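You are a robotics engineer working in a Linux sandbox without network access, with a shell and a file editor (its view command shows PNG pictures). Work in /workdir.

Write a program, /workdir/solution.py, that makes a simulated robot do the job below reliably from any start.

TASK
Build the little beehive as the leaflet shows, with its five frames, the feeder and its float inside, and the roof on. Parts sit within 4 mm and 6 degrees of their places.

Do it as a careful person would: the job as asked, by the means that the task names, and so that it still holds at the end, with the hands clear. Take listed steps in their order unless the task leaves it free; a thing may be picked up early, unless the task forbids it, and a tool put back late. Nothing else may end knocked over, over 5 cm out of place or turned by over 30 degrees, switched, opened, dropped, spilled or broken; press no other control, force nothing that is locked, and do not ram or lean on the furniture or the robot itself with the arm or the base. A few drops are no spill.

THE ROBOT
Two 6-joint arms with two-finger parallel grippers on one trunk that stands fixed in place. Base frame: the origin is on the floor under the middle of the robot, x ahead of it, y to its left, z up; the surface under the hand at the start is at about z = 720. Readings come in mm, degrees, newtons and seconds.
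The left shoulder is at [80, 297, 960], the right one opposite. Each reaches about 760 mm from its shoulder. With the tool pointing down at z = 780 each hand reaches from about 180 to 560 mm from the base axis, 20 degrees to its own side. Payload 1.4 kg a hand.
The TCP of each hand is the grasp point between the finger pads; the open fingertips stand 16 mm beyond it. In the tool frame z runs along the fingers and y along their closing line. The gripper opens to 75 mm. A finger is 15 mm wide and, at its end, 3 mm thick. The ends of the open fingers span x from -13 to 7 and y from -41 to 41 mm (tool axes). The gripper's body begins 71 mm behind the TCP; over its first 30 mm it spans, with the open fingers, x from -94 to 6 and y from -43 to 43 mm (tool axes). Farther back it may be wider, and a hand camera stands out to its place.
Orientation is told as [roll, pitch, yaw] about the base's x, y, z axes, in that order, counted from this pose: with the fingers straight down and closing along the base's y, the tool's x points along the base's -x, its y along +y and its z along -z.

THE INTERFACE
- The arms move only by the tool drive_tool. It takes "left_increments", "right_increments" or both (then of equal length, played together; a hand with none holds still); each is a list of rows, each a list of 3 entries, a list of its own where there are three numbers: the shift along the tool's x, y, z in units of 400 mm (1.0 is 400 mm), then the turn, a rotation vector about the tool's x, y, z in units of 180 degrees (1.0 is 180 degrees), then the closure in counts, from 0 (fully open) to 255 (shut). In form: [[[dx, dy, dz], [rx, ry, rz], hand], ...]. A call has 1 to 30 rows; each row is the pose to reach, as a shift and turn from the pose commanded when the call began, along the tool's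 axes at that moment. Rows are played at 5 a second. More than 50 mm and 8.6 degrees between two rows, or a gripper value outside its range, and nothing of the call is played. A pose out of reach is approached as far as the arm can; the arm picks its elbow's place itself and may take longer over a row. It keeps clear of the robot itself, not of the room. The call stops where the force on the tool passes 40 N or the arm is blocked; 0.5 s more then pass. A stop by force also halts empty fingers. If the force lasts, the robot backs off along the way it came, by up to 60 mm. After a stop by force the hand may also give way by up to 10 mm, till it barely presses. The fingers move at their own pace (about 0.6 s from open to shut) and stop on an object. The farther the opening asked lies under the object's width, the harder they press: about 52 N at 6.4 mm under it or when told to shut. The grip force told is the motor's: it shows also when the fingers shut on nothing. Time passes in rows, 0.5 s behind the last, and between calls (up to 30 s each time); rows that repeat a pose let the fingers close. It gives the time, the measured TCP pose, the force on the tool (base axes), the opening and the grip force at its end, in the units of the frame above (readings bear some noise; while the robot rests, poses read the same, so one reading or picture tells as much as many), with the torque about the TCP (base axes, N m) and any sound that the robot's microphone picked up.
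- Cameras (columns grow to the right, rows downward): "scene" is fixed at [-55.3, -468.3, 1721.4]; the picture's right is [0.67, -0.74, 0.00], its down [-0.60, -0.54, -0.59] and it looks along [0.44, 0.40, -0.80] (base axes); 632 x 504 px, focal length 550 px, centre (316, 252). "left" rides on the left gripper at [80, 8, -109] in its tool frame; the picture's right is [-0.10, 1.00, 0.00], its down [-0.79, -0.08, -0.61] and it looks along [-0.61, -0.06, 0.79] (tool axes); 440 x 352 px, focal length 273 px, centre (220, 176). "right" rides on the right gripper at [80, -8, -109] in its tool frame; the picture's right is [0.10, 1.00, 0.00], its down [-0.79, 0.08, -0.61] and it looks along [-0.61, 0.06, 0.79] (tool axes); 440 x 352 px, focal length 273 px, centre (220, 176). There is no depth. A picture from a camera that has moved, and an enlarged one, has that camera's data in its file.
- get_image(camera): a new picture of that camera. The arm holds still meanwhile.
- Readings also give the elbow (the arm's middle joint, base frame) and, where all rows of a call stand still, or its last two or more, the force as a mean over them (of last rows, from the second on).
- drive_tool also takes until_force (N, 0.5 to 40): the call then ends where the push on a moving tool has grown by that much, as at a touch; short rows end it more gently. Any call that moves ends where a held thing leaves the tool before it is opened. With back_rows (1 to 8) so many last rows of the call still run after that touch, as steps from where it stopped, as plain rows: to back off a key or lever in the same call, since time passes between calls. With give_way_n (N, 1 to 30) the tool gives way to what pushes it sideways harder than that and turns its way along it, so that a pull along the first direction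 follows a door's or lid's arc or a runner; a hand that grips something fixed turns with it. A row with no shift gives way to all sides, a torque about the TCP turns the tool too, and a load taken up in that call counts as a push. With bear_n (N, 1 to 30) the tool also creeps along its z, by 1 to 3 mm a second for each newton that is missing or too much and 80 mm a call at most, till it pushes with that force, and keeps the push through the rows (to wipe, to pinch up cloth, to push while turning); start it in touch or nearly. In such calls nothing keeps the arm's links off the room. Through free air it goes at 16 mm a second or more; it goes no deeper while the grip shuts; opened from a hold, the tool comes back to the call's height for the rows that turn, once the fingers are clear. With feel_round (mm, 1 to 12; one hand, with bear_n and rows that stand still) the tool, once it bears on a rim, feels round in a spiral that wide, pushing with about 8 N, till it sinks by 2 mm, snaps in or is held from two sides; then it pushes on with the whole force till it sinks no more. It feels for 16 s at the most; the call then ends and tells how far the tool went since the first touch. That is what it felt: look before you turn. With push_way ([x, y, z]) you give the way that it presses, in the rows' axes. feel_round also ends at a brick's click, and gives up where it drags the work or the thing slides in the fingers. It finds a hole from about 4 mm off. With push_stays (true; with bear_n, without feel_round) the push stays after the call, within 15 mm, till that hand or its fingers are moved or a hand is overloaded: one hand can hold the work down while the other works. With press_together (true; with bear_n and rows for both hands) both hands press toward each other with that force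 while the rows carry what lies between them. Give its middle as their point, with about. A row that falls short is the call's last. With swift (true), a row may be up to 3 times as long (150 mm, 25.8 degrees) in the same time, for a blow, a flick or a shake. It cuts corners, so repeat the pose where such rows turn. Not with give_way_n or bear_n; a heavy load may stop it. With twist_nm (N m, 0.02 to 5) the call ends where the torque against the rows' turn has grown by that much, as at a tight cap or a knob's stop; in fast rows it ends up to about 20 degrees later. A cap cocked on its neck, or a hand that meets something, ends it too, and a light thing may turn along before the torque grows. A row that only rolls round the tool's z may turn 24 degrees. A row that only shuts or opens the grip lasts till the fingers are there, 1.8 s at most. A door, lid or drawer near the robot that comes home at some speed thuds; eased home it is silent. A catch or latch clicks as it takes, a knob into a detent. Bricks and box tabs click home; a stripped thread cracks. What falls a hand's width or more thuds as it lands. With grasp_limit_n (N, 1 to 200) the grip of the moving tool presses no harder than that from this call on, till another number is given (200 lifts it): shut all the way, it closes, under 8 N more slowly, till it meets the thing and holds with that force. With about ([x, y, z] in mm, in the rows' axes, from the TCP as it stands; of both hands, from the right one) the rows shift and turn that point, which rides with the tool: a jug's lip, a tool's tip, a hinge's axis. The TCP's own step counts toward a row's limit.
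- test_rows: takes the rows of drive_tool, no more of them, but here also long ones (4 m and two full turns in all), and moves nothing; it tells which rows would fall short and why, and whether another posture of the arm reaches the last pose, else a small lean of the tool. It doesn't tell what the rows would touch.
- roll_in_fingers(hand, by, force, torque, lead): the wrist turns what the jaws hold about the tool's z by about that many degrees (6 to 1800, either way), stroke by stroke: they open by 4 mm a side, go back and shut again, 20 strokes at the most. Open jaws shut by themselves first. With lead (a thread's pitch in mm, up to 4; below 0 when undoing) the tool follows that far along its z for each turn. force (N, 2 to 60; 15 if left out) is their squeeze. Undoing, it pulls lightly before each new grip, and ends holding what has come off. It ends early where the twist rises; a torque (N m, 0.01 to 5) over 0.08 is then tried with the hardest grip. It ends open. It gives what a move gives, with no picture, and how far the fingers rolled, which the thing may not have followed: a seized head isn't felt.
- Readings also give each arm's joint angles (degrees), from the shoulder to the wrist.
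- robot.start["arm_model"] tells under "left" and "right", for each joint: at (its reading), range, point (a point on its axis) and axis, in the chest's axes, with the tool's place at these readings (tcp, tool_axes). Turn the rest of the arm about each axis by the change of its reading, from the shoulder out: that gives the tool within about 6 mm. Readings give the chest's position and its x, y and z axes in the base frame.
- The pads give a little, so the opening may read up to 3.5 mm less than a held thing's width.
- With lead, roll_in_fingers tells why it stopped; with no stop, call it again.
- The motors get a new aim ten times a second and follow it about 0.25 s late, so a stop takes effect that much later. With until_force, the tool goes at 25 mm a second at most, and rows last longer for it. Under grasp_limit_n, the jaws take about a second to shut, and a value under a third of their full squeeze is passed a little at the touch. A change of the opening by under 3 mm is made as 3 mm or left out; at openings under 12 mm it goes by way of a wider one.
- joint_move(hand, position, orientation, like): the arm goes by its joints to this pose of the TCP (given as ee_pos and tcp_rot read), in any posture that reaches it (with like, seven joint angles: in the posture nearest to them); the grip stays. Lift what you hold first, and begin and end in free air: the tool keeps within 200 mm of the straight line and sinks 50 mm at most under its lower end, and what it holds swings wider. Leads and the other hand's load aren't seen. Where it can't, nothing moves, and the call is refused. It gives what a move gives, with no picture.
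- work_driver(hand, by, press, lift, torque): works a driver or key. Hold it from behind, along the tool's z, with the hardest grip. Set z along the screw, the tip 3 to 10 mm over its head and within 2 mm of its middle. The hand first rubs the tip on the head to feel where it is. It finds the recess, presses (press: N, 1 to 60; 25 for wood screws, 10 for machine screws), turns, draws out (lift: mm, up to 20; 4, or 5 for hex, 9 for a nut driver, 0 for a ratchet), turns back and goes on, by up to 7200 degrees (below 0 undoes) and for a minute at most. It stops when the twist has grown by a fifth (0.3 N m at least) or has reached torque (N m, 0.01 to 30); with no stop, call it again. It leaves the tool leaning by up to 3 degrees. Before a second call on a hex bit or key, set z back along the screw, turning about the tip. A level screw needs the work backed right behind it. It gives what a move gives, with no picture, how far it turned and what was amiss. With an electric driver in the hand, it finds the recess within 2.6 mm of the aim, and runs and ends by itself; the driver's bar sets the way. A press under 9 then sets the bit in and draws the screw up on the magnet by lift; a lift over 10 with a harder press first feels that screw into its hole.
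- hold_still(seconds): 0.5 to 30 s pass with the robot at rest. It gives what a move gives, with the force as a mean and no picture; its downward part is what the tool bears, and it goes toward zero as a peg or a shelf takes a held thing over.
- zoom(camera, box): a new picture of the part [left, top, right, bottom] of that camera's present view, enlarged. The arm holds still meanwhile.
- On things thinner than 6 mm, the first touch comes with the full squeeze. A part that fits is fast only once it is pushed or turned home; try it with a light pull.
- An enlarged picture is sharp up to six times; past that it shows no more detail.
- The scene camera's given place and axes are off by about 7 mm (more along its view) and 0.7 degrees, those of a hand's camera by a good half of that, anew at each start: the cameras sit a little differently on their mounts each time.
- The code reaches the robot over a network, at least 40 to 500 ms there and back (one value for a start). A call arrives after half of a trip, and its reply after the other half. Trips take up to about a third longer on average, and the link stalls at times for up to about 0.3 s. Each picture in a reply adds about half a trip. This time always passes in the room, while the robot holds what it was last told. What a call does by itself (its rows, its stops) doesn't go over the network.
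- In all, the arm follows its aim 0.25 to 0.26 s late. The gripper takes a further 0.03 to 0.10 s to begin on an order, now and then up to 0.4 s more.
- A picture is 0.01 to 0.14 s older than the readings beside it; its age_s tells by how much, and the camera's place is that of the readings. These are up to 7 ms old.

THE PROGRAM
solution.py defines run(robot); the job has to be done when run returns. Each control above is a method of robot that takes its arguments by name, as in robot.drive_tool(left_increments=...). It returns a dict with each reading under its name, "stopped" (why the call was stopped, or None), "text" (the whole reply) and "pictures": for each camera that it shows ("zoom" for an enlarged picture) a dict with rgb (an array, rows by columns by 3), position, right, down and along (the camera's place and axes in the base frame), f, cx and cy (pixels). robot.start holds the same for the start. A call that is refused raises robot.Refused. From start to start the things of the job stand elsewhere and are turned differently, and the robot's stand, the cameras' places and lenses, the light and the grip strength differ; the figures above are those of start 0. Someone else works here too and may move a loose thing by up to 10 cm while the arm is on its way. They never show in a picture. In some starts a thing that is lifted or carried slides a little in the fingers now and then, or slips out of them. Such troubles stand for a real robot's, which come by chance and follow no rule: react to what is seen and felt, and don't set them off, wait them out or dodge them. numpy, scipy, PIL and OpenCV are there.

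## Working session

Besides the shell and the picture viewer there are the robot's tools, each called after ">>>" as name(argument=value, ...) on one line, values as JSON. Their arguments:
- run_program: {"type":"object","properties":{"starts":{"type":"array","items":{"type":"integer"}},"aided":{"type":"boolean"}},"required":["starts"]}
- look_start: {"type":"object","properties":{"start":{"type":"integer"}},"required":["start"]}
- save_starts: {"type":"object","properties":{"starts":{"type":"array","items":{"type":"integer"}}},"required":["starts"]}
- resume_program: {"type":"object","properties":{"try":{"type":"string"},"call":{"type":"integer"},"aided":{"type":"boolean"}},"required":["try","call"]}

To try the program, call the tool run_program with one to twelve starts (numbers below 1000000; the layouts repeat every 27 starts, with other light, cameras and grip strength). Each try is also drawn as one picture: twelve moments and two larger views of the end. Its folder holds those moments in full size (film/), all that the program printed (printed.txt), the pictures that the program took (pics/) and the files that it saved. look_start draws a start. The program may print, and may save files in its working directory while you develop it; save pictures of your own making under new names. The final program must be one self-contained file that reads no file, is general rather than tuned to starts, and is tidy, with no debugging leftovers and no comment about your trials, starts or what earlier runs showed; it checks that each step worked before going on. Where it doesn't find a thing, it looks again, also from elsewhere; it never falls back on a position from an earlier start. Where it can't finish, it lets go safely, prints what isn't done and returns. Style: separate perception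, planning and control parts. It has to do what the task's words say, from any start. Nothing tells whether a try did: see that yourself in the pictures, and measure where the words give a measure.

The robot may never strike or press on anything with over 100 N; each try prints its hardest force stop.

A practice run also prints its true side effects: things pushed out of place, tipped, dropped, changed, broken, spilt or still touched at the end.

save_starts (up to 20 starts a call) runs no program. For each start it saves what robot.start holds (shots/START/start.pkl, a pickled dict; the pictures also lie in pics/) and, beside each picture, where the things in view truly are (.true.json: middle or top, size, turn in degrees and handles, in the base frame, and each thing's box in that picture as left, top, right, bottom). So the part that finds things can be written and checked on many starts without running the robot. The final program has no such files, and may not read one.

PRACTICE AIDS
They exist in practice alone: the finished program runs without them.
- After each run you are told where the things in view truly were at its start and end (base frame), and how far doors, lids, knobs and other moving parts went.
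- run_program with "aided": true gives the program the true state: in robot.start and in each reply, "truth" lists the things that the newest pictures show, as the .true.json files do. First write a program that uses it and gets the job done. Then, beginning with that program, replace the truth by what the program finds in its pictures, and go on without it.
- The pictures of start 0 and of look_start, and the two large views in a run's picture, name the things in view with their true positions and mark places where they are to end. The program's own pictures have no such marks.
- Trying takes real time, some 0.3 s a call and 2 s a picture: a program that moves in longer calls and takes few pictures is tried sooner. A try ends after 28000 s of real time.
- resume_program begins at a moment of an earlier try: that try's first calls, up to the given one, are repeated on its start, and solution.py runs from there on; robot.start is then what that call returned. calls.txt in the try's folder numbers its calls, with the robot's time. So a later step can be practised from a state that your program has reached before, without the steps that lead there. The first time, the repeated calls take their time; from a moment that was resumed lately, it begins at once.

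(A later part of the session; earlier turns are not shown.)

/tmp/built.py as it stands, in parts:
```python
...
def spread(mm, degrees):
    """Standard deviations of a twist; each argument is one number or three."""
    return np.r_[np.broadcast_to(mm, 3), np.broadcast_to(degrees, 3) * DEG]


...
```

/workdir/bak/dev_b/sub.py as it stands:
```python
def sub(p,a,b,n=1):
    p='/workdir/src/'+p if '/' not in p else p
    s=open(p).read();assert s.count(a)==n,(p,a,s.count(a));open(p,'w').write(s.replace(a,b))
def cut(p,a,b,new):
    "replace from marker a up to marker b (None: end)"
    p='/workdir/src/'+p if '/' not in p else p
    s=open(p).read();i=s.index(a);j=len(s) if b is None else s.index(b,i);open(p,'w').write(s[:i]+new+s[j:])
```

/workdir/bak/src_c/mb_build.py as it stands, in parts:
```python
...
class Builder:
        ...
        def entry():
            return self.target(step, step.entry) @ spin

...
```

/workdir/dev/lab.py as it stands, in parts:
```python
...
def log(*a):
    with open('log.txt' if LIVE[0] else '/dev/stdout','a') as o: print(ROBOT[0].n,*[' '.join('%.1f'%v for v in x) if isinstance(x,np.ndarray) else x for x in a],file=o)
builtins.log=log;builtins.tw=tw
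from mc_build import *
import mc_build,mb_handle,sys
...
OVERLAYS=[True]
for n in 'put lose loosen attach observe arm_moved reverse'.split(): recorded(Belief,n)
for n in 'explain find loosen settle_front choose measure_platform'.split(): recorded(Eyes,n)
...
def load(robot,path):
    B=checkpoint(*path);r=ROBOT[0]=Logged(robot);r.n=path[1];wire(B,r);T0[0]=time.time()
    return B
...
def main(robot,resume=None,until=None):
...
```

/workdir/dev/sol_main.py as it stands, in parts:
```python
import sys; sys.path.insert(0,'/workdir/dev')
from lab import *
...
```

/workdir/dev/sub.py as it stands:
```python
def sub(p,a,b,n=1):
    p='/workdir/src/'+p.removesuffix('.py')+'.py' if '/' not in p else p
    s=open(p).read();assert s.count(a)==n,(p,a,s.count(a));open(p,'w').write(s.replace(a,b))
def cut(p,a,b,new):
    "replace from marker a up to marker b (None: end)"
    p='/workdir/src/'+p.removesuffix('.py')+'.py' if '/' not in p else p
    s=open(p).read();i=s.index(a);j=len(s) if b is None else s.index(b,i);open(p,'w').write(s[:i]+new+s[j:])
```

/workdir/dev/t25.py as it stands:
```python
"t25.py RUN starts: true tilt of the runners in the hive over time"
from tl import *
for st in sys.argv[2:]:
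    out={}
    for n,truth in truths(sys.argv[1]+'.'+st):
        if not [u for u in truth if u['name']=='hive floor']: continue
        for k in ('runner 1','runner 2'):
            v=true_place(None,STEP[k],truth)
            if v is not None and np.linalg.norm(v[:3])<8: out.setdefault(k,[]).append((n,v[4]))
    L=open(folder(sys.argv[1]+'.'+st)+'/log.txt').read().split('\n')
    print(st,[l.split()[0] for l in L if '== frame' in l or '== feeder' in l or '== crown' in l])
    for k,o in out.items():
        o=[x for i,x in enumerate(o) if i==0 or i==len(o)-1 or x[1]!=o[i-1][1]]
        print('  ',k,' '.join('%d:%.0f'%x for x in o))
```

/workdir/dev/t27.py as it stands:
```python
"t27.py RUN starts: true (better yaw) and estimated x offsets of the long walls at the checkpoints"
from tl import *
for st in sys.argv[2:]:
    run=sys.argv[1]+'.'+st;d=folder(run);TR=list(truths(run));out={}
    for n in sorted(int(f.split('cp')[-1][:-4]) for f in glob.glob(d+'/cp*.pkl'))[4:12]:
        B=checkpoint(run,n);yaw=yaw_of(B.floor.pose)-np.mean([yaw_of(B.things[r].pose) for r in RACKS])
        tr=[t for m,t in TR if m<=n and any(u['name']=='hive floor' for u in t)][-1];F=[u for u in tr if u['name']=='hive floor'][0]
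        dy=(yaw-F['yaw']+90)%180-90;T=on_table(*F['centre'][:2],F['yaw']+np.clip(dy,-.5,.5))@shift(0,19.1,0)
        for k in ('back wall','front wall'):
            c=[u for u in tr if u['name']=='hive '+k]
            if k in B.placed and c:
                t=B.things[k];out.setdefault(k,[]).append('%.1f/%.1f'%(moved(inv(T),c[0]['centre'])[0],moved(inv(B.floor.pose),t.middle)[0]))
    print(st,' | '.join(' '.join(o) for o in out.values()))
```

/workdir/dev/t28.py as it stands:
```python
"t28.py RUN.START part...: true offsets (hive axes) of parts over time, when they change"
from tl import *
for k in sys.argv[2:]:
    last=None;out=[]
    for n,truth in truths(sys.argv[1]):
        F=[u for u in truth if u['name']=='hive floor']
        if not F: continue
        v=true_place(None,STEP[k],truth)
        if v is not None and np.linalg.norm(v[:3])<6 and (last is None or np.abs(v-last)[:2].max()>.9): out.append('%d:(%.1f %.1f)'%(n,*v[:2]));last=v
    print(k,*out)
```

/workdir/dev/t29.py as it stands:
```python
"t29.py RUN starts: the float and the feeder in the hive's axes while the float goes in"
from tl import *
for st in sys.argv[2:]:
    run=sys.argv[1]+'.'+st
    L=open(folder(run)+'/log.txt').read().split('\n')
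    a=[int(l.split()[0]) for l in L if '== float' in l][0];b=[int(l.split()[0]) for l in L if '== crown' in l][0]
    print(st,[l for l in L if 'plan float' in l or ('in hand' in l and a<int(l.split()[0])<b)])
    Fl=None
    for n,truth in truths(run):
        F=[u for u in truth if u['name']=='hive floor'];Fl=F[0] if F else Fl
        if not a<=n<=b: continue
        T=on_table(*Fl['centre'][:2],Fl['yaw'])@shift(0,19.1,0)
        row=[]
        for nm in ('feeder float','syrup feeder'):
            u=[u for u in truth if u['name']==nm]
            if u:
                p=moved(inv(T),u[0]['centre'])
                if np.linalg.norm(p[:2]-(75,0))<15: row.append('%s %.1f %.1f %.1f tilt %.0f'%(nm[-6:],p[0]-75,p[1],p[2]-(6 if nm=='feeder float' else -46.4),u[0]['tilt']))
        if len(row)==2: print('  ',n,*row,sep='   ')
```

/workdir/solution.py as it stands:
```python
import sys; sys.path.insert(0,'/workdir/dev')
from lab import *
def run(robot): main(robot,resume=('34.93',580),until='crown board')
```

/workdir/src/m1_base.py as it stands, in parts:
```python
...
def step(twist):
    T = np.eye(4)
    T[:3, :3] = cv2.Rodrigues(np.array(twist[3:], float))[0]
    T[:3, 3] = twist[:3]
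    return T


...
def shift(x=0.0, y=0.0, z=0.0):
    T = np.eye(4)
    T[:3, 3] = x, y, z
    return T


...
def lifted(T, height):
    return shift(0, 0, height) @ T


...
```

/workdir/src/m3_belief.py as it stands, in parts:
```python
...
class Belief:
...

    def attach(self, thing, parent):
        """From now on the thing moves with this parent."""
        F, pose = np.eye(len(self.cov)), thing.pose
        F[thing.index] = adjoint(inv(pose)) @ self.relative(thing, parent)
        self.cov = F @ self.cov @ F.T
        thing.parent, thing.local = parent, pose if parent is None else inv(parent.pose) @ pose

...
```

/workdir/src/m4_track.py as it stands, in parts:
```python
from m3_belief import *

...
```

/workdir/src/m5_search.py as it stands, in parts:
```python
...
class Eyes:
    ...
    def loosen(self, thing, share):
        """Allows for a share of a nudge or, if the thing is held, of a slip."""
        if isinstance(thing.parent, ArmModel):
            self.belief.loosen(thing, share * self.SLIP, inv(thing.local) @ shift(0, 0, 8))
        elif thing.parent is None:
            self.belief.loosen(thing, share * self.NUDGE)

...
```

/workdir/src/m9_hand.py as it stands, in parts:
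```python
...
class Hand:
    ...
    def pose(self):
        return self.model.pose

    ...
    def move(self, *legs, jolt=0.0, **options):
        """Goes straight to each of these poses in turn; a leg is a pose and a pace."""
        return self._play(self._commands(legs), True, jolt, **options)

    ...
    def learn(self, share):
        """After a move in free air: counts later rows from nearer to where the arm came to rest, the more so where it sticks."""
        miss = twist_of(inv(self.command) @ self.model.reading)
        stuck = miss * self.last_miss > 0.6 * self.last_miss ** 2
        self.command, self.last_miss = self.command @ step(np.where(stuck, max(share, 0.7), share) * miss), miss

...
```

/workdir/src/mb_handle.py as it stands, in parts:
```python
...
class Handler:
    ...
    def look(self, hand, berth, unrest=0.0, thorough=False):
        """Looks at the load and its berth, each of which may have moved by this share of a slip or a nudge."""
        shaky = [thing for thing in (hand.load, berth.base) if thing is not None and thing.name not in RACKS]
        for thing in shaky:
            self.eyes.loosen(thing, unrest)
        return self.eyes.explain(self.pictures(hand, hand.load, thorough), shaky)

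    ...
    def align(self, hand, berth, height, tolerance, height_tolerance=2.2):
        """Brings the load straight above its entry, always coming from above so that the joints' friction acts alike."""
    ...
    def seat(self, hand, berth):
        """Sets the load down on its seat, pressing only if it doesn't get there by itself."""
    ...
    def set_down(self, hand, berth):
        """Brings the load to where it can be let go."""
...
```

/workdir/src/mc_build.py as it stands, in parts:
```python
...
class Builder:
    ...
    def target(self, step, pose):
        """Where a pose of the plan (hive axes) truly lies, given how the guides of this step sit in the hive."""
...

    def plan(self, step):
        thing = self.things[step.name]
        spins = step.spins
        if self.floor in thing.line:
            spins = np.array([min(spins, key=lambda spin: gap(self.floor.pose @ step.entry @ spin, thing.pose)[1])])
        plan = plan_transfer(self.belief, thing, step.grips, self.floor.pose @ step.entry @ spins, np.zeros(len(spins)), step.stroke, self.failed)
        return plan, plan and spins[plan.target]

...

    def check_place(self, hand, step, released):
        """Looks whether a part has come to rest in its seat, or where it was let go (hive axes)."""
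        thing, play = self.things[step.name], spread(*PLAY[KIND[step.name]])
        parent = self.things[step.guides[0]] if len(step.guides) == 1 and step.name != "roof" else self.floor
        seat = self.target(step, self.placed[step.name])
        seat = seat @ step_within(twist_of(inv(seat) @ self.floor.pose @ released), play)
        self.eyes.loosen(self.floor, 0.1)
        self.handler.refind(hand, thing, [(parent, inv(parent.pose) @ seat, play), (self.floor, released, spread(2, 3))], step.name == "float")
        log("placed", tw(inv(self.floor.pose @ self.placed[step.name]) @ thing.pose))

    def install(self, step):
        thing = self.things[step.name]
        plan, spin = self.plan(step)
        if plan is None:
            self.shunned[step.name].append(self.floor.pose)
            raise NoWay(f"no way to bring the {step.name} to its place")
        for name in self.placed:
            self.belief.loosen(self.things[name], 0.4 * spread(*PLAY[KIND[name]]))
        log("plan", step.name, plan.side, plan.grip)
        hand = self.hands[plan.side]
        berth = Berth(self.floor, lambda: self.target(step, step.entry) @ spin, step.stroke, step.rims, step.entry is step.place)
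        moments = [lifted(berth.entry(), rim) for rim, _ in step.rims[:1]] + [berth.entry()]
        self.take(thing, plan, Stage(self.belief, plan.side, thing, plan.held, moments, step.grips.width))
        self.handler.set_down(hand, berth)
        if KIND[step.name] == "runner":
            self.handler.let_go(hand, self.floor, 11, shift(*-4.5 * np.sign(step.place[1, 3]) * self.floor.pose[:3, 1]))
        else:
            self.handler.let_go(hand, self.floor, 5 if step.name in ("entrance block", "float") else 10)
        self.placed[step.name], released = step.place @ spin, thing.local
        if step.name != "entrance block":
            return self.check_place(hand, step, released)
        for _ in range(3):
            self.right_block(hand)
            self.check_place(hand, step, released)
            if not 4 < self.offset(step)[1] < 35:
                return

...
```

```bash
cd /workdir; cat runs/038_start93/log.txt; cd dev; OMP_NUM_THREADS=1 python3 t29.py 38 93
```

```text
580 == float t=0
580 plan float right 6
587 reach float 0.8 -0.3 0.2 -0.0 -0.0 0.0
590 in hand 10.8 0.5 0.2 0.0 0.0 -0.1 0.2
597 align -0.6 -0.2 0.4 -0.5 0.4 0.2 0.23
598 !!  ['heard: thud']
600 choose float 0.53/30 0.08/210
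600 placed -0.9 0.4 1.3 -0.2 0.2 -0.8
600 TRUE float -0.8 -0.4 -0.0 -1.0 0.0
600 == crown board t=44
93 ['580 plan float right 6', '590 in hand 10.8 0.5 0.2 0.0 0.0 -0.1 0.2']
     594    float -0.0 -0.9 144.0 tilt 1   feeder -0.8 -0.4 120.4 tilt 0
     597    float -0.8 -0.4 119.0 tilt 1   feeder -0.8 -0.4 120.4 tilt 0
     600    float -0.8 -0.4 32.0 tilt 0   feeder -0.8 -0.4 120.4 tilt 0
```

```bash
cd /workdir; ls runs/ | tail -50 | tr '\n' ' '; echo; d=$(ls -d runs/029_* | head -1); ls $d | head -20; ls $d/pics | head -8; ls $d/pics | wc -l; ls $d/film; cat $d/printed.txt; head -5 $d/calls.txt; du -sh runs; df -h /workdir | tail -1; cat dev/build.py
```

```text
025_start0 026_start7 027_start10 027_start3 028_start12 028_start13 028_start27 028_start28 028_start29 028_start34 028_start38 028_start4 028_start5 028_start6 028_start8 028_start9 029_start13 029_start28 029_start5 030_start5 031_start54 031_start56 031_start57 031_start58 031_start59 031_start60 031_start61 031_start62 031_start63 031_start64 031_start66 031_start67 032_start57 033_start57 034_start81 034_start82 034_start83 034_start84 034_start85 034_start86 034_start87 034_start88 034_start89 034_start91 034_start92 034_start93 035_start91 036_start91 037_start85 038_start93 
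calls.txt
film
film.png
pics
printed.txt
solution.py
000_left.json
000_left.png
000_right.json
000_right.png
000_scene.json
000_scene.png
004_scene.json
004_scene.png
882
00_0s.png
01_42s.png
02_85s.png
03_151s.png
04_213s.png
05_312s.png
06_427s.png
07_588s.png
08_766s.png
09_945s.png
10_1108s.png
11_1271s.png
the floor has been moved
the hive is built
1 3.5 s drive_tool
2 9.8 s drive_tool
3 10.1 s get_image
4 16.6 s drive_tool
5 16.9 s get_image
16G	runs
/dev/vda        252G   18G   64G  22% /
"build.py [out]: joins the modules into one self-contained file"
import glob,re,sys,ast
out=sys.argv[1] if sys.argv[1:] else '/workdir/solution.py';parts=[]
for f in sorted(glob.glob('/workdir/src/m*.py')):
    L=[l for l in open(f).read().split('\n') if not re.match(r'from m\w+ import \*|\s+log\(',l)]
    parts.append('\n'.join(L).strip('\n'))
s='\n\n\n'.join(parts)+'\n';open(out,'w').write(s);tree=ast.parse(s)
defs={n.name for n in ast.walk(tree) if isinstance(n,(ast.FunctionDef,ast.ClassDef))}|{t.id for n in tree.body if isinstance(n,ast.Assign) for a in n.targets for t in ast.walk(a) if isinstance(t,ast.Name)}
print(s.count('\n'),'lines; unused:',[d for d in defs if len(re.findall(r'\b%s\b'%d,s))<2 and not d.startswith('__') and d!='run'],'; long:',sum(len(l)>150 for l in s.split('\n')), '; log/tw:',re.findall(r'[^.\w](?:log|tw)\(',s))
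```

```bash
cd /workdir; cat > /tmp/e2.py <<'E'
import sys;sys.path.insert(0,'/workdir/dev')
from sub import *
sub('m3_belief','''    def attach(self, thing, parent):''','''    def loosen_alike(self, things, deviation):
        """These things may all have made the same shift, of about this vector (base frame) either way."""
        change = np.zeros(len(self.cov))
        for thing in things:
            change[thing.index][:3] = deviation @ thing.pose[:3, :3]
        self.cov += np.outer(change, change)

    def attach(self, thing, parent):''')
sub('mc_build','''        for name in self.placed:
            self.belief.loosen(self.things[name], 0.4 * spread(*PLAY[KIND[name]]))
''','''        self.unsettle(0.4)
''')
sub('mc_build','''            for name in self.placed:
                self.belief.loosen(self.things[name], spread(*PLAY[KIND[name]]))
''','''            self.unsettle(1.0)
''')
sub('mc_build','''    def plan(self, step):''','''    def unsettle(self, share):
        """The parts in the hive may have shifted by this share of their play, and the long walls with all that hangs between them."""
        parts = [self.things[name] for name in self.placed if self.floor in self.things[name].line]
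        for part in parts:
            self.belief.loosen(part, share * spread(*PLAY[KIND[part.name]]))
        sliding = [part for part in parts if KIND[part.name] in ("back wall", "front wall", "frame", "feeder")]
        self.belief.loosen_alike(sliding, share * self.floor.pose[:3, 0])

    def plan(self, step):''')
sub('mc_build','''    def check_place(self, hand, step, released):''','''    def centre_runners(self, hand, step, berth):
        """Draws the runners, and the long walls with them, back to the hive's middle by the held part that hangs in them."""
        crept = np.mean([(inv(self.floor.pose) @ self.things[name].pose)[0, 3] for name in step.guides])
        log("crept", "%.1f" % crept)
        if abs(crept) > 1.4:
            raised = lifted(self.floor.pose @ shift(-np.sign(crept)) @ step.place @ inv(step.entry) @ inv(self.target(step, np.eye(4))) @ berth.entry(), 2.5)
            hand.move((lifted(hand.pose, 3), hand.CREEP), (raised @ inv(hand.load.local), (1.5, 0.8)), jolt=0.1)
            self.unsettle(1.0)
            self.handler.look(hand, berth, 0.1, thorough=True)
            self.handler.seat(hand, berth)

    def check_place(self, hand, step, released):''')
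sub('mc_build','''            raised = lifted(self.floor.pose @ shift(-np.sign(crept)) @ step.place @ inv(step.entry) @ inv(self.target(step, np.eye(4))) @ berth.entry(), 2.5)
            hand.move((lifted(hand.pose, 3), hand.CREEP), (raised @ inv(hand.load.local), (1.5, 0.8)), jolt=0.1)
''','''            raised = lifted(berth.entry(), 2.5) @ inv(hand.load.local)
            drawn = shift(*-(crept + np.sign(crept)) * self.floor.pose[:3, 0]) @ raised
            hand.move((raised, hand.CREEP), (drawn, (1.5, 0.8)), jolt=0.1)
''')
sub('mc_build','''        self.handler.set_down(hand, berth)
        if KIND''','''        self.handler.set_down(hand, berth)
        if len(step.guides) == 2:
            self.centre_runners(hand, step, berth)
        if KIND''')
sub('mc_build','''        self.eyes.loosen(self.floor, 0.1)
        self.handler.refind''','''        self.eyes.loosen(self.floor, 0.1)
        self.unsettle(0.4)
        self.handler.refind''')
sub('/workdir/dev/lab.py',"'put lose loosen attach","'put lose loosen loosen_alike attach")
E
python3 /tmp/e2.py; cd dev; for s in 56 62 64; do OMP_NUM_THREADS=1 python3 t27.py 31 $s; grep "== frame 1\|== frame 2" ../runs/031_start$s/log.txt; done;  grep "== frame 1\|== frame 2" ../runs/034_start82/log.txt
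```

```text
56 0.0/-0.1 0.0/-0.2 -1.6/-1.6 -2.5/-1.8 -2.0/-1.7 -2.0/-2.1 -2.1/-2.1 -2.1/-2.0 | -0.0/0.9 1.3/1.5 0.4/1.3 1.5/1.5 1.5/0.1 1.6/0.4 1.6/0.6
378 == frame 1 t=837
419 == frame 2 t=934
62 0.8/0.8 0.7/0.6 0.8/2.6 2.0/1.0 2.1/1.4 2.1/1.5 2.0/1.6 2.0/1.6 | 0.2/0.1 0.1/0.4 0.7/0.2 0.4/0.3 0.3/0.5 0.4/0.6 0.4/0.7
433 == frame 1 t=945
473 == frame 2 t=1008
64 0.6/-0.3 -1.3/-2.0 -1.3/-1.9 -2.1/-1.9 -1.4/-1.8 -2.9/-2.0 -2.7/-2.1 -2.7/-1.9 | 0.0/-0.1 0.0/-0.2 -0.2/-0.9 -0.0/-0.2 -1.2/-0.2 -1.2/-0.2 -1.3/-0.2
417 == frame 1 t=824
483 == frame 2 t=963
355 == frame 1 t=852
417 == frame 2 t=985
```

```bash
cd /workdir; cat > solution.py <<'E'
import sys; sys.path.insert(0,'/workdir/dev')
from lab import *
def run(robot): main(robot,resume=('34.82',417),until='frame 4')
E
grep "==" runs/034_start82/log.txt | tr '\n' ';'
```

```text
0 == start t=0;51 == end wall 1 t=149;111 == end wall 2 t=312;145 == back wall t=386;196 == front wall t=485;249 == entrance block t=642;294 == runner 1 t=724;331 == runner 2 t=798;355 == frame 1 t=852;417 == frame 2 t=985;465 == frame 3 t=1072;504 == frame 4 t=1156;538 == frame 5 t=1226;580 == feeder t=1315;623 == float t=1406;648 == crown board t=1461;684 == cork t=1554;720 == roof t=1624;
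```

>>> resume_program(try="034_start82", call=417, aided=true)

```text
start 82: the program ran to its end; ended at 838 s after 97 calls; force stops 0; side effects: none; picture: runs/039_start82/film.png
truly, at the start (base frame, mm): hive floor middle [475.0, 43.0, 785.0], turned -81.0 degrees; hive end wall middle [525.0, 430.0, 785.0], turned -90.0 degrees; hive end wall middle [525.0, 393.0, 785.0], turned -90.0 degrees; hive front wall middle [525.0, 349.0, 785.0], turned 0.0 degrees; hive back wall middle [525.0, 296.0, 785.0], turned 0.0 degrees; notched runner middle [525.0, 253.0, 743.0], turned 0.0 degrees; notched runner middle [525.0, 220.0, 743.0], turned 0.0 degrees; comb frame middle [555.0, -122.0, 774.0], turned -90.0 degrees; comb frame middle [555.0, -162.0, 774.0], turned -90.0 degrees; comb frame middle [555.0, -202.0, 774.0], turned -90.0 degrees; comb frame middle [555.0, -242.0, 774.0], turned -90.0 degrees; comb frame middle [555.0, -282.0, 774.0], turned -90.0 degrees; syrup feeder middle [555.0, -322.0, 774.0], turned -90.0 degrees; feeder float middle [355.0, -189.0, 726.0], turned -141.0 degrees; entrance block middle [338.0, 241.0, 735.0], turned 118.0 degrees; crown board middle [493.0, 624.0, 734.0], turned -132.0 degrees
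truly, at the end (base frame, mm): hive floor middle [418.0, 69.0, 785.0], turned 177.0 degrees; hive end wall middle [523.0, 47.0, 792.0], turned 177.0 degrees; hive end wall middle [311.0, 54.0, 792.0], turned 177.0 degrees; hive front wall middle [421.0, 119.0, 792.0], turned -3.0 degrees; hive back wall middle [416.0, -19.0, 792.0], turned 177.0 degrees; notched runner middle [420.0, 113.0, 828.0], turned -3.0 degrees; notched runner middle [416.0, -14.0, 828.0], turned -3.0 degrees; comb frame middle [493.0, 46.0, 794.0], turned -2.0 degrees; comb frame middle [463.0, 48.0, 794.0], turned -2.0 degrees; comb frame middle [433.0, 50.0, 794.0], turned -2.0 degrees; comb frame middle [555.0, -242.0, 774.0], turned -90.0 degrees; comb frame middle [555.0, -282.0, 774.0], turned -90.0 degrees; syrup feeder middle [555.0, -322.0, 774.0], turned -90.0 degrees; feeder float middle [355.0, -189.0, 726.0], turned -141.0 degrees; entrance block middle [421.0, 137.0, 750.0], turned 177.0 degrees; crown board middle [493.0, 624.0, 734.0], turned -132.0 degrees
done
```

```bash
cd /workdir; cat runs/039_start82/log.txt; cd dev; OMP_NUM_THREADS=1 python3 t28.py 39.82 "back wall" "front wall" "runner 1" "runner 2" "frame 1" "frame 2"; OMP_NUM_THREADS=1 python3 t25.py 39 82
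```

```text
417 == frame 2 t=0
417 plan frame 2 right 7
417 watch left 0.43 best 0.34 scene 3.02
423 reach frame 2 -1.2 0.1 -0.7 -0.1 0.2 0.0
426 in hand 13.0 -0.8 -0.0 -0.2 0.0 -0.1 0.1
434 align -0.7 -0.7 1.9 -0.3 -0.0 0.1 0.16
437 pushed -0.1 -0.5 70.3 -0.3 -0.3 0.2
440 align 1.7 0.5 2.3 -0.4 -0.2 0.5 0.15
443 align 1.8 0.6 -0.1 -0.2 -0.1 0.3 0.14
446 align 1.6 -0.6 1.1 -0.3 -0.2 0.2 0.13
449 align -0.3 -0.0 -0.1 0.1 0.0 0.0 0.13
452 pushed 0.4 -0.7 3.6 0.0 -0.1 0.0
455 down 1.4 -0.4 0.5 0.1 -0.4 0.1
455 crept -1.7
462 down 1.5 0.3 0.3 0.2 -0.1 0.2
466 choose frame 2 0.72/455 0.72/459
466 placed 0.7 -0.0 0.2 1.1 0.1 0.6
466 TRUE frame 2 -1.0 -0.5 0.3 1.0 0.0
466 == frame 3 t=97
466 plan frame 3 right 7
466 watch left 0.43 best 0.34 scene 3.29
472 reach frame 3 0.0 -0.7 -1.2 0.3 -0.0 0.1
475 in hand 13.0 -0.0 0.0 -0.6 0.4 0.1 -0.2
483 align -1.2 0.1 1.5 -0.0 0.2 0.1 0.16
486 pushed -0.5 -1.1 66.9 -0.4 -0.0 0.1
489 align 0.7 -2.5 0.9 -0.5 -0.0 0.0 0.15
492 align -0.7 -0.2 -0.3 -0.0 0.3 -0.0 0.14
495 pushed 0.4 0.0 2.7 0.1 -0.1 0.1
498 down 1.2 -0.6 0.2 0.1 -0.2 -0.0
498 crept -1.5
505 down 0.7 0.3 0.7 0.0 -0.1 -0.0
509 choose frame 3 0.72/465 0.72/472
509 placed 1.4 1.2 0.3 1.3 -0.0 0.8
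509 TRUE frame 3 -1.0 -0.9 0.3 1.0 0.0
509 == frame 4 t=197
back wall 420:(-2.6 -0.9)
front wall 420:(-0.4 0.6)
runner 1 420:(-2.3 -0.4) 455:(-2.3 -1.4) 459:(-2.3 -0.4) 462:(-2.3 -1.4) 502:(-2.3 -0.4) 505:(-2.3 -1.4) 509:(-2.3 -0.4)
runner 2 420:(-0.6 0.1) 502:(0.3 1.1) 505:(0.4 0.1) 509:(0.3 1.1)
frame 1 420:(-2.1 -0.1) 498:(-2.0 -1.1) 502:(-1.1 -0.1) 505:(-1.0 -1.1) 509:(-1.1 -0.1)
frame 2 452:(-2.0 -0.5) 459:(-1.0 -0.5) 462:(-2.0 -0.5) 466:(-1.0 -0.5)
82 ['417', '466', '509']
   runner 1 420:0 455:2 459:1 498:2 502:0 505:2 509:0
   runner 2 420:1 466:0 502:1 505:0 509:1
```

```bash
cd /workdir; awk '$1>=450 && $1<=464' runs/039_start82/looks.txt | grep drive; cat > /tmp/e3.py <<'E'
import sys;sys.path.insert(0,'/workdir/dev')
from sub import *
cut('mc_build','''    def centre_runners(''','''    def check_place(''','''    def creep(self, step):
        """How far a step's guides have crept along the hive."""
        return np.mean([(inv(self.floor.pose) @ self.things[name].pose)[0, 3] for name in step.guides])

    def centre_runners(self, hand, step, berth):
        """Draws the runners, and the long walls with them, back to the hive's middle by the held part that hangs in them."""
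        way = -np.sign(self.creep(step))
        for _ in range(4):
            raised = lifted(berth.entry(), 2.5) @ inv(hand.load.local)
            hand.move((shift(*(way - self.creep(step)) * self.floor.pose[:3, 0]) @ raised, hand.CREEP), jolt=0.1)
            hand.learn(0.7)
            self.unsettle(0.7)
            self.handler.look(hand, berth, 0.1)
            log("crept", "%.1f" % self.creep(step), tw(inv(self.floor.pose @ step.place) @ hand.load.pose))
            if way * self.creep(step) > -0.7:
                break
        self.handler.align(hand, berth, 1, 1.2)
        self.handler.seat(hand, berth)

''')
sub('mc_build','''        if len(step.guides) == 2:
''','''        if len(step.guides) == 2 and abs(self.creep(step)) > 1.4:
''')
E
python3 /tmp/e3.py
```

```text
450 drive right 4 [465.9, 43.8, 850.5] [-0.8, -1.1, 0.8] 13.0  []
453 drive right 2 [465.3, 44.9, 846.8] [-0.6, 0.0, 3.8] 13.0  []
456 drive right 4 [463.6, 45.5, 848.0] [4.3, 2.7, -0.2] 13.0  []
460 drive right 2 [463.8, 46.0, 847.1] [0.7, -0.2, 2.3] 13.0  []
463 drive right 11 [464.7, 39.1, 881.8] [-0.1, -0.1, -1.3] 23.1  []
```

>>> resume_program(try="034_start82", call=417, aided=true)

```text
start 82: the program ran to its end; ended at 836 s after 94 calls; force stops 0; side effects: none; picture: runs/040_start82/film.png
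truly, at the start (base frame, mm): hive floor middle [475.0, 43.0, 785.0], turned -81.0 degrees; hive end wall middle [525.0, 430.0, 785.0], turned -90.0 degrees; hive end wall middle [525.0, 393.0, 785.0], turned -90.0 degrees; hive front wall middle [525.0, 349.0, 785.0], turned 0.0 degrees; hive back wall middle [525.0, 296.0, 785.0], turned 0.0 degrees; notched runner middle [525.0, 253.0, 743.0], turned 0.0 degrees; notched runner middle [525.0, 220.0, 743.0], turned 0.0 degrees; comb frame middle [555.0, -122.0, 774.0], turned -90.0 degrees; comb frame middle [555.0, -162.0, 774.0], turned -90.0 degrees; comb frame middle [555.0, -202.0, 774.0], turned -90.0 degrees; comb frame middle [555.0, -242.0, 774.0], turned -90.0 degrees; comb frame middle [555.0, -282.0, 774.0], turned -90.0 degrees; syrup feeder middle [555.0, -322.0, 774.0], turned -90.0 degrees; feeder float middle [355.0, -189.0, 726.0], turned -141.0 degrees; entrance block middle [338.0, 241.0, 735.0], turned 118.0 degrees; crown board middle [493.0, 624.0, 734.0], turned -132.0 degrees
truly, at the end (base frame, mm): hive floor middle [418.0, 69.0, 785.0], turned 177.0 degrees; hive end wall middle [523.0, 47.0, 792.0], turned 177.0 degrees; hive end wall middle [311.0, 54.0, 792.0], turned 177.0 degrees; hive front wall middle [420.0, 119.0, 792.0], turned -3.0 degrees; hive back wall middle [414.0, -19.0, 792.0], turned 177.0 degrees; notched runner middle [419.0, 114.0, 828.0], turned -3.0 degrees; notched runner middle [414.0, -14.0, 828.0], turned -3.0 degrees; comb frame middle [492.0, 46.0, 794.0], turned -2.0 degrees; comb frame middle [461.0, 47.0, 794.0], turned -2.0 degrees; comb frame middle [432.0, 51.0, 794.0], turned -2.0 degrees; comb frame middle [555.0, -242.0, 774.0], turned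 -90.0 degrees; comb frame middle [555.0, -282.0, 774.0], turned -90.0 degrees; syrup feeder middle [555.0, -322.0, 774.0], turned -90.0 degrees; feeder float middle [355.0, -189.0, 726.0], turned -141.0 degrees; crown board middle [493.0, 624.0, 734.0], turned -132.0 degrees; feed hole cork middle [381.0, -273.0, 732.0], turned 141.0 degrees
done
```

```bash
cd /workdir; cat runs/040_start82/log.txt; cd dev; OMP_NUM_THREADS=1 python3 t28.py 40.82 "back wall" "front wall" "runner 1" "runner 2" "frame 1" "frame 2"; OMP_NUM_THREADS=1 python3 t25.py 40 82; awk '$1>=450 && $1<=480' ../runs/040_start82/looks.txt | grep drive
```

```text
417 == frame 2 t=0
417 plan frame 2 right 7
417 watch left 0.43 best 0.34 scene 3.02
423 reach frame 2 -2.2 0.2 -0.7 -0.1 -0.3 0.0
425 reach frame 2 0.6 -0.5 -0.1 0.0 0.0 0.1
428 in hand 13.0 0.5 0.1 -0.1 0.2 0.1 -0.0
436 align -0.1 0.2 1.3 0.1 0.2 -0.1 0.17
439 pushed -0.4 0.8 66.8 0.2 0.2 0.0
442 align 0.2 0.4 -0.2 0.1 0.3 0.1 0.15
445 pushed 4.2 0.2 4.3 -0.1 -0.8 0.5
448 down 2.6 0.6 0.4 0.1 -0.6 0.3
451 crept -1.5 -2.3 0.8 0.4 -1.3 -0.0 -178.9
454 crept -1.2 -0.6 1.1 1.8 -0.2 0.5 -179.0
457 crept -1.1 -0.4 0.8 3.2 -0.1 0.3 -179.0
460 crept -0.8 0.1 0.3 2.0 0.1 0.1 -179.1
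463 align 0.0 0.6 1.6 0.0 0.0 0.2 0.19
466 down 0.3 0.7 0.5 0.0 -0.2 0.3
470 choose frame 2 0.73/448 0.73/449
470 placed 0.1 2.3 0.1 1.1 -0.0 0.2
470 TRUE frame 2 0.9 0.6 0.3 0.0 0.0
470 == frame 3 t=129
470 plan frame 3 right 7
470 watch left 0.43 best 0.35 scene 3.05
476 reach frame 3 -0.2 -0.6 -0.3 0.3 0.1 0.3
479 in hand 13.0 0.6 0.1 0.9 0.4 -0.2 -0.0
487 align 0.3 -0.1 1.7 -0.0 -0.3 0.1 0.17
490 pushed 0.8 -0.8 68.5 0.1 -0.1 0.2
493 align -0.6 0.8 0.1 0.3 0.2 0.3 0.15
496 align 0.5 -0.7 0.5 -0.3 -0.2 0.2 0.14
499 pushed 0.4 0.5 3.1 0.1 -0.1 0.2
502 down 1.7 -0.1 0.4 -0.0 -0.2 0.3
506 choose frame 3 0.71/460 0.71/459
506 placed 1.5 2.0 0.4 1.3 -0.1 0.3
506 TRUE frame 3 0.1 -1.9 0.3 1.0 0.0
506 == frame 4 t=210
back wall 420:(-2.6 -0.9) 460:(-1.6 -0.9) 463:(-0.6 -0.8)
front wall 420:(-0.4 0.6) 460:(0.6 0.7)
runner 1 420:(-2.3 -0.4) 454:(-1.3 -0.3) 463:(-0.3 -0.3)
runner 2 420:(-0.6 0.1) 445:(0.4 0.1) 463:(1.4 0.2)
frame 1 420:(-2.1 -0.1) 445:(-1.1 -0.1) 460:(-0.1 -0.0)
frame 2 445:(-0.9 -2.5) 448:(-1.0 -1.5) 454:(-1.1 0.5) 460:(-0.1 0.6) 470:(0.9 0.6)
82 ['417', '470', '506']
   runner 1 420:0 502:1 506:0
   runner 2 420:1 445:0 466:1 470:0 506:0
452 drive right 1 [462.1, 45.3, 848.9] [4.5, 2.5, -1.1] 13.0  []
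455 drive right 1 [461.9, 45.0, 850.0] [-1.7, -1.1, -1.1] 13.0  []
458 drive right 1 [461.5, 45.2, 849.2] [6.8, 2.6, 0.2] 13.0  []
461 drive right 4 [461.2, 44.9, 849.3] [4.3, 0.9, 0.5] 13.0  []
464 drive right 2 [461.1, 44.5, 846.9] [2.0, -0.4, 1.6] 13.0  []
467 drive right 11 [459.5, 36.1, 880.9] [-1.5, -0.8, -1.9] 23.1  []
471 drive right 3 [458.9, 35.9, 881.7] [4.0, 2.3, -0.1] 26.0  []
472 drive right 15 [545.3, -199.9, 870.3] [0.2, 0.8, 1.6] 26.0  []
474 drive right 2 [544.8, -200.2, 852.7] [0.1, 1.4, 2.4] 26.0  []
475 drive right 5 [545.4, -200.0, 826.8] [0.8, -1.0, 1.3] 26.0  []
477 drive right 3 [546.1, -200.5, 825.9] [-2.9, -0.1, 0.0] 13.0  []
478 drive right 9 [545.9, -201.4, 862.4] [0.1, 0.1, -1.9] 13.0  []
480 drive right 17 [434.5, 43.4, 961.0] [0.2, 0.2, 1.6] 13.0  []
```

```bash
cd /workdir; cat src/m1_base.py; sed -n 1,95p src/m3_belief.py
```

```text
"""Builds the little beehive with two arms.

Parts of this file, in order: geometry, the kit's shapes, perception (belief, tracking, search),
planning, control, and the job itself. Units are mm, degrees (radians in twists) and seconds.
"""
import contextlib
import functools
import itertools

import cv2
import numpy as np
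from scipy import linalg, sparse
from scipy.sparse import csgraph

# ======================================================================================
# Geometry: poses are 4x4 matrices, twists are (shift, rotation vector)
# ======================================================================================

TABLE = 720.0
SIDES = ("left", "right")
DEG = np.pi / 180


def step(twist):
    T = np.eye(4)
    T[:3, :3] = cv2.Rodrigues(np.array(twist[3:], float))[0]
    T[:3, 3] = twist[:3]
    return T


def step_within(twist, limits):
    return step(np.clip(twist, -limits, limits))


def twist_of(T):
    R = T[:3, :3]
    axis = np.array([R[2, 1] - R[1, 2], R[0, 2] - R[2, 0], R[1, 0] - R[0, 1]]) / 2
    if np.trace(R) < 2.999:
        axis = cv2.Rodrigues(np.ascontiguousarray(R))[0].ravel()
    return np.r_[T[:3, 3], axis]


def shift(x=0.0, y=0.0, z=0.0):
    T = np.eye(4)
    T[:3, 3] = x, y, z
    return T


def turn(axis, degrees):
    """Turn about the axis 'x', 'y' or 'z'; an array of angles gives an array of poses."""
    i, j = {"x": (1, 2), "y": (2, 0), "z": (0, 1)}[axis]
    angle = np.asarray(degrees, float) * DEG
    T = np.tile(np.eye(4), angle.shape + (1, 1))
    T[..., i, i] = T[..., j, j] = np.cos(angle)
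    T[..., j, i] = np.sin(angle)
    T[..., i, j] = -np.sin(angle)
    return T


def inv(T):
    out = np.eye(4)
    out[:3, :3] = T[:3, :3].T
    out[:3, 3] = -T[:3, 3] @ T[:3, :3]
    return out


def moved(T, points):
    return np.asarray(points, float) @ T[:3, :3].T + T[:3, 3]


def adjoint(T):
    """Takes a twist in the axes of T to one in the base frame."""
    R, (x, y, z) = T[:3, :3], T[:3, 3]
    A = np.zeros((6, 6))
    A[:3, :3] = A[3:, 3:] = R
    A[:3, 3:] = np.array([[0, -z, y], [z, 0, -x], [-y, x, 0]]) @ R
    return A


def gap(A, B):
    """Distance (mm) and angle (degrees) between two poses."""
    twist = twist_of(inv(A) @ B)
    return np.linalg.norm(twist[:3]), np.linalg.norm(twist[3:]) / DEG


def between(A, B, mm, degrees):
    """Poses on the straight way from A (left out) to B, in steps of at most this size."""
    distance, angle = gap(A, B)
    count = max(1, int(np.ceil(max(distance / mm, angle / degrees))))
    twist = twist_of(inv(A) @ B)
    return [A @ step(twist * k / count) for k in range(1, count + 1)]


def yaw_of(T):
    return np.arctan2(T[1, 0], T[0, 0]) / DEG


def on_table(x, y, yaw=0.0):
    """A pose on the table; arrays give an array of poses."""
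    T = turn("z", yaw)
    T[..., 0, 3], T[..., 1, 3], T[..., 2, 3] = x, y, TABLE
    return T


def lifted(T, height):
    return shift(0, 0, height) @ T


DOWN = turn("y", 180)


def pose_from_reading(position, rpy):
    return shift(*position) @ turn("z", rpy[2]) @ turn("y", rpy[1]) @ turn("x", rpy[0]) @ DOWN


# The arm: each joint as (offset from the one before, axis); the fingers lie beside the roll axis.
UPPER_ARM, FOREARM, ELBOW_OFFSET, WRIST, HAND, HAND_OFFSET = 264.0, 245.0, 60.0, 73.9, 166.5, 44.0
JOINTS = (((0, 0, 0), "z"), ((20, 0, 0), "y"), ((0, 0, UPPER_ARM), "y"),
          ((-ELBOW_OFFSET, 0, FOREARM), "y"), ((0, 0, WRIST), "x"), ((0, 0, 0), "z"))
SHOULDER = {"left": np.array([60.0, 300.0, 960.0]), "right": np.array([60.0, -300.0, 960.0])}
JOINT_LOW = np.array([-110.0, -88.0, 26.0, -88.0, -88.0, -118.0])
JOINT_HIGH = np.array([110.0, 118.0, 175.0, 88.0, 88.0, 118.0])


def link_poses(base, angles):
    """The poses of the six links and, last, of the tool."""
    poses = [base]
    for (offset, axis), angle in zip(JOINTS, angles):
        poses.append(poses[-1] @ shift(*offset) @ turn(axis, angle))
    return poses[1:] + [poses[-1] @ shift(HAND_OFFSET, 0, HAND)]


def tool_at(side, angles):
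    return link_poses(shift(*SHOULDER[side]), angles)[-1]


def joint_angles(side, tool):
    """Joint angles for one tool pose or many; the arm is stretched toward what is out of reach."""
    across, fingers, position = (np.moveaxis(tool[..., :3, k], -1, 0) for k in (0, 2, 3))
    x, y, z = (position[k] - HAND * fingers[k] - HAND_OFFSET * across[k] - SHOULDER[side][k] for k in range(3))
    pan = np.arctan2(y, x)
    cos, sin = np.cos(pan), np.sin(pan)
    swing = np.arcsin(np.clip(sin * fingers[0] - cos * fingers[1], -1, 1))
    pitch = np.arctan2(cos * fingers[0] + sin * fingers[1], fingers[2]) % (2 * np.pi)
    out = np.hypot(x, y) - JOINTS[1][0][0] - WRIST * np.sin(pitch)
    up = z - WRIST * np.cos(pitch)
    lower = np.hypot(FOREARM, ELBOW_OFFSET)
    bend = np.arccos(np.clip((out ** 2 + up ** 2 - UPPER_ARM ** 2 - lower ** 2) / (2 * UPPER_ARM * lower), -1, 1))
    lift = np.arctan2(out, up) - np.arctan2(lower * np.sin(bend), UPPER_ARM + lower * np.cos(bend))
    elbow = bend + np.arctan2(ELBOW_OFFSET, FOREARM)
    radial, sideways = cos * across[0] + sin * across[1], cos * across[1] - sin * across[0]
    roll = np.arctan2(np.cos(swing) * sideways + np.sin(swing) * (np.sin(pitch) * radial + np.cos(pitch) * across[2]),
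                      np.cos(pitch) * radial - np.sin(pitch) * across[2])
    return np.stack([pan, lift, elbow, pitch - lift - elbow, swing, roll], -1) / DEG


def slack(angles):
    """How many degrees the tightest joint has left; the elbow's last ones count half, as they add little reach."""
    return np.minimum((angles - JOINT_LOW) * [1, 1, 0.5, 1, 1, 1], JOINT_HIGH - angles).min(-1)
from m2_shapes import *

# ======================================================================================
# Perception 1: the belief. One Kalman filter holds the poses of all things and cameras and
# the errors of both arms, so that every picture improves all of them.
# ======================================================================================


def spread(mm, degrees):
    """Standard deviations of a twist; each argument is one number or three."""
    return np.r_[np.broadcast_to(mm, 3), np.broadcast_to(degrees, 3) * DEG]


class Node:
    """A pose that is counted from a parent: another node, an arm's tool, or the base frame (None)."""

    def __init__(self, name, shape, parent, local, index):
        self.name, self.shape, self.parent, self.local, self.index = name, shape, parent, local, index
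        self.lost = False

    @property
    def pose(self):
        return self.local if self.parent is None else self.parent.pose @ self.local

    @property
    def middle(self):
        return moved(self.pose, self.shape.middle)

    @property
    def corners(self):
        return moved(self.pose, self.shape.corners)

    @property
    def line(self):
        """This node and the nodes that it rides on."""
        return [self] + (self.parent.line if isinstance(self.parent, Node) else [])

    def jacobian(self, size):
        J = np.zeros((6, size)) if self.parent is None else self.parent.jacobian(size)
        J[:, self.index] += adjoint(self.pose)
        return J


class ArmModel:
    """Where an arm truly is, given its reading: offsets, sag and backlash of its joints."""

    # Rows: fixed offset, sag under the hand's weight, backlash, and a rest that changes as the arm moves.
    EXPECTED = np.array([[0] * 6, [0, 0.4, 0, 1.5, 2.0, 1.0], [0, 0, 0, 0.1, 0.1, 0.05], [0] * 6])
    SPREAD = np.array([[2.0] * 6, [0, 0.8, 0.8, 1.2, 1.5, 1.5], [0, 0.05, 0.05, 0.08, 0.08, 0.08], [0.11] + [0.08] * 5])
    PAN_PLAY = 0.16
    HAND_MASS_AT = (-40, 0, -110)
    USUAL_LEVERS = np.array([0, 1.3, 1.1, 0.25, 0, 0])

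    def __init__(self, belief, side, reading, mount):
        self.side, self.name = side, side
        self.base = belief.add_node(side + " base", None, None, shift(*SHOULDER[side]), spread(5, 1.0))
        self.errors, self.index = self.EXPECTED.copy(), belief.add_states(self.SPREAD.ravel())
        self.mount = mount
        self.camera = belief.add_node(side + " camera", None, self, mount, spread(3, 0.4))
        self.reading, self.opening = reading, 75.0
        self.refresh()

    def refresh(self):
        angles = joint_angles(self.side, self.reading)
        self.levers = self._levers(angles)
        self.links = link_poses(self.base.pose, angles + (self.levers * self.errors).sum(0))
        self.pose = self.links[-1]

    def _levers(self, angles):
        """How much each kind of error counts in each joint in this posture."""
        links = link_poses(np.eye(4), angles)
        mass = moved(links[-1], self.HAND_MASS_AT)
        torque = np.array([(mass - T[:3, 3])[:2] @ T[1::-1, "xyz".index(axis)].dot(np.diag([1, -1])) for T, (_, axis) in zip(links, JOINTS)])
        return np.array([np.ones(6), torque / 300, np.tanh(torque / 3), np.ones(6)])

    def _true_angles(self, tools):
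        return joint_angles(self.side, shift(*SHOULDER[self.side]) @ inv(self.base.pose) @ np.asarray(tools))

    def command_for(self, tool):
        """The reading at which the tool truly stands at this pose."""
        angles = true = self._true_angles(tool)
        for _ in range(2):
            angles = true - (self._levers(angles) * self.errors).sum(0)
        return tool_at(self.side, angles)

    def slack(self, tools):
        """How many degrees the tightest joint has left at one true tool pose or many."""
        true = self._true_angles(tools)
        return np.minimum(slack(true - self.errors[0] - self.USUAL_LEVERS * self.errors[1]), slack(true) + 3)

    def jacobian(self, size):
        J = self.base.jacobian(size)
        axes = np.array([adjoint(T)[:, 3 + "xyz".index(axis)] for T, (_, axis) in zip(self.links, JOINTS)]).T
        J[:, self.index] += np.tile(axes, 4) * self.levers.ravel() * DEG
        return J
```

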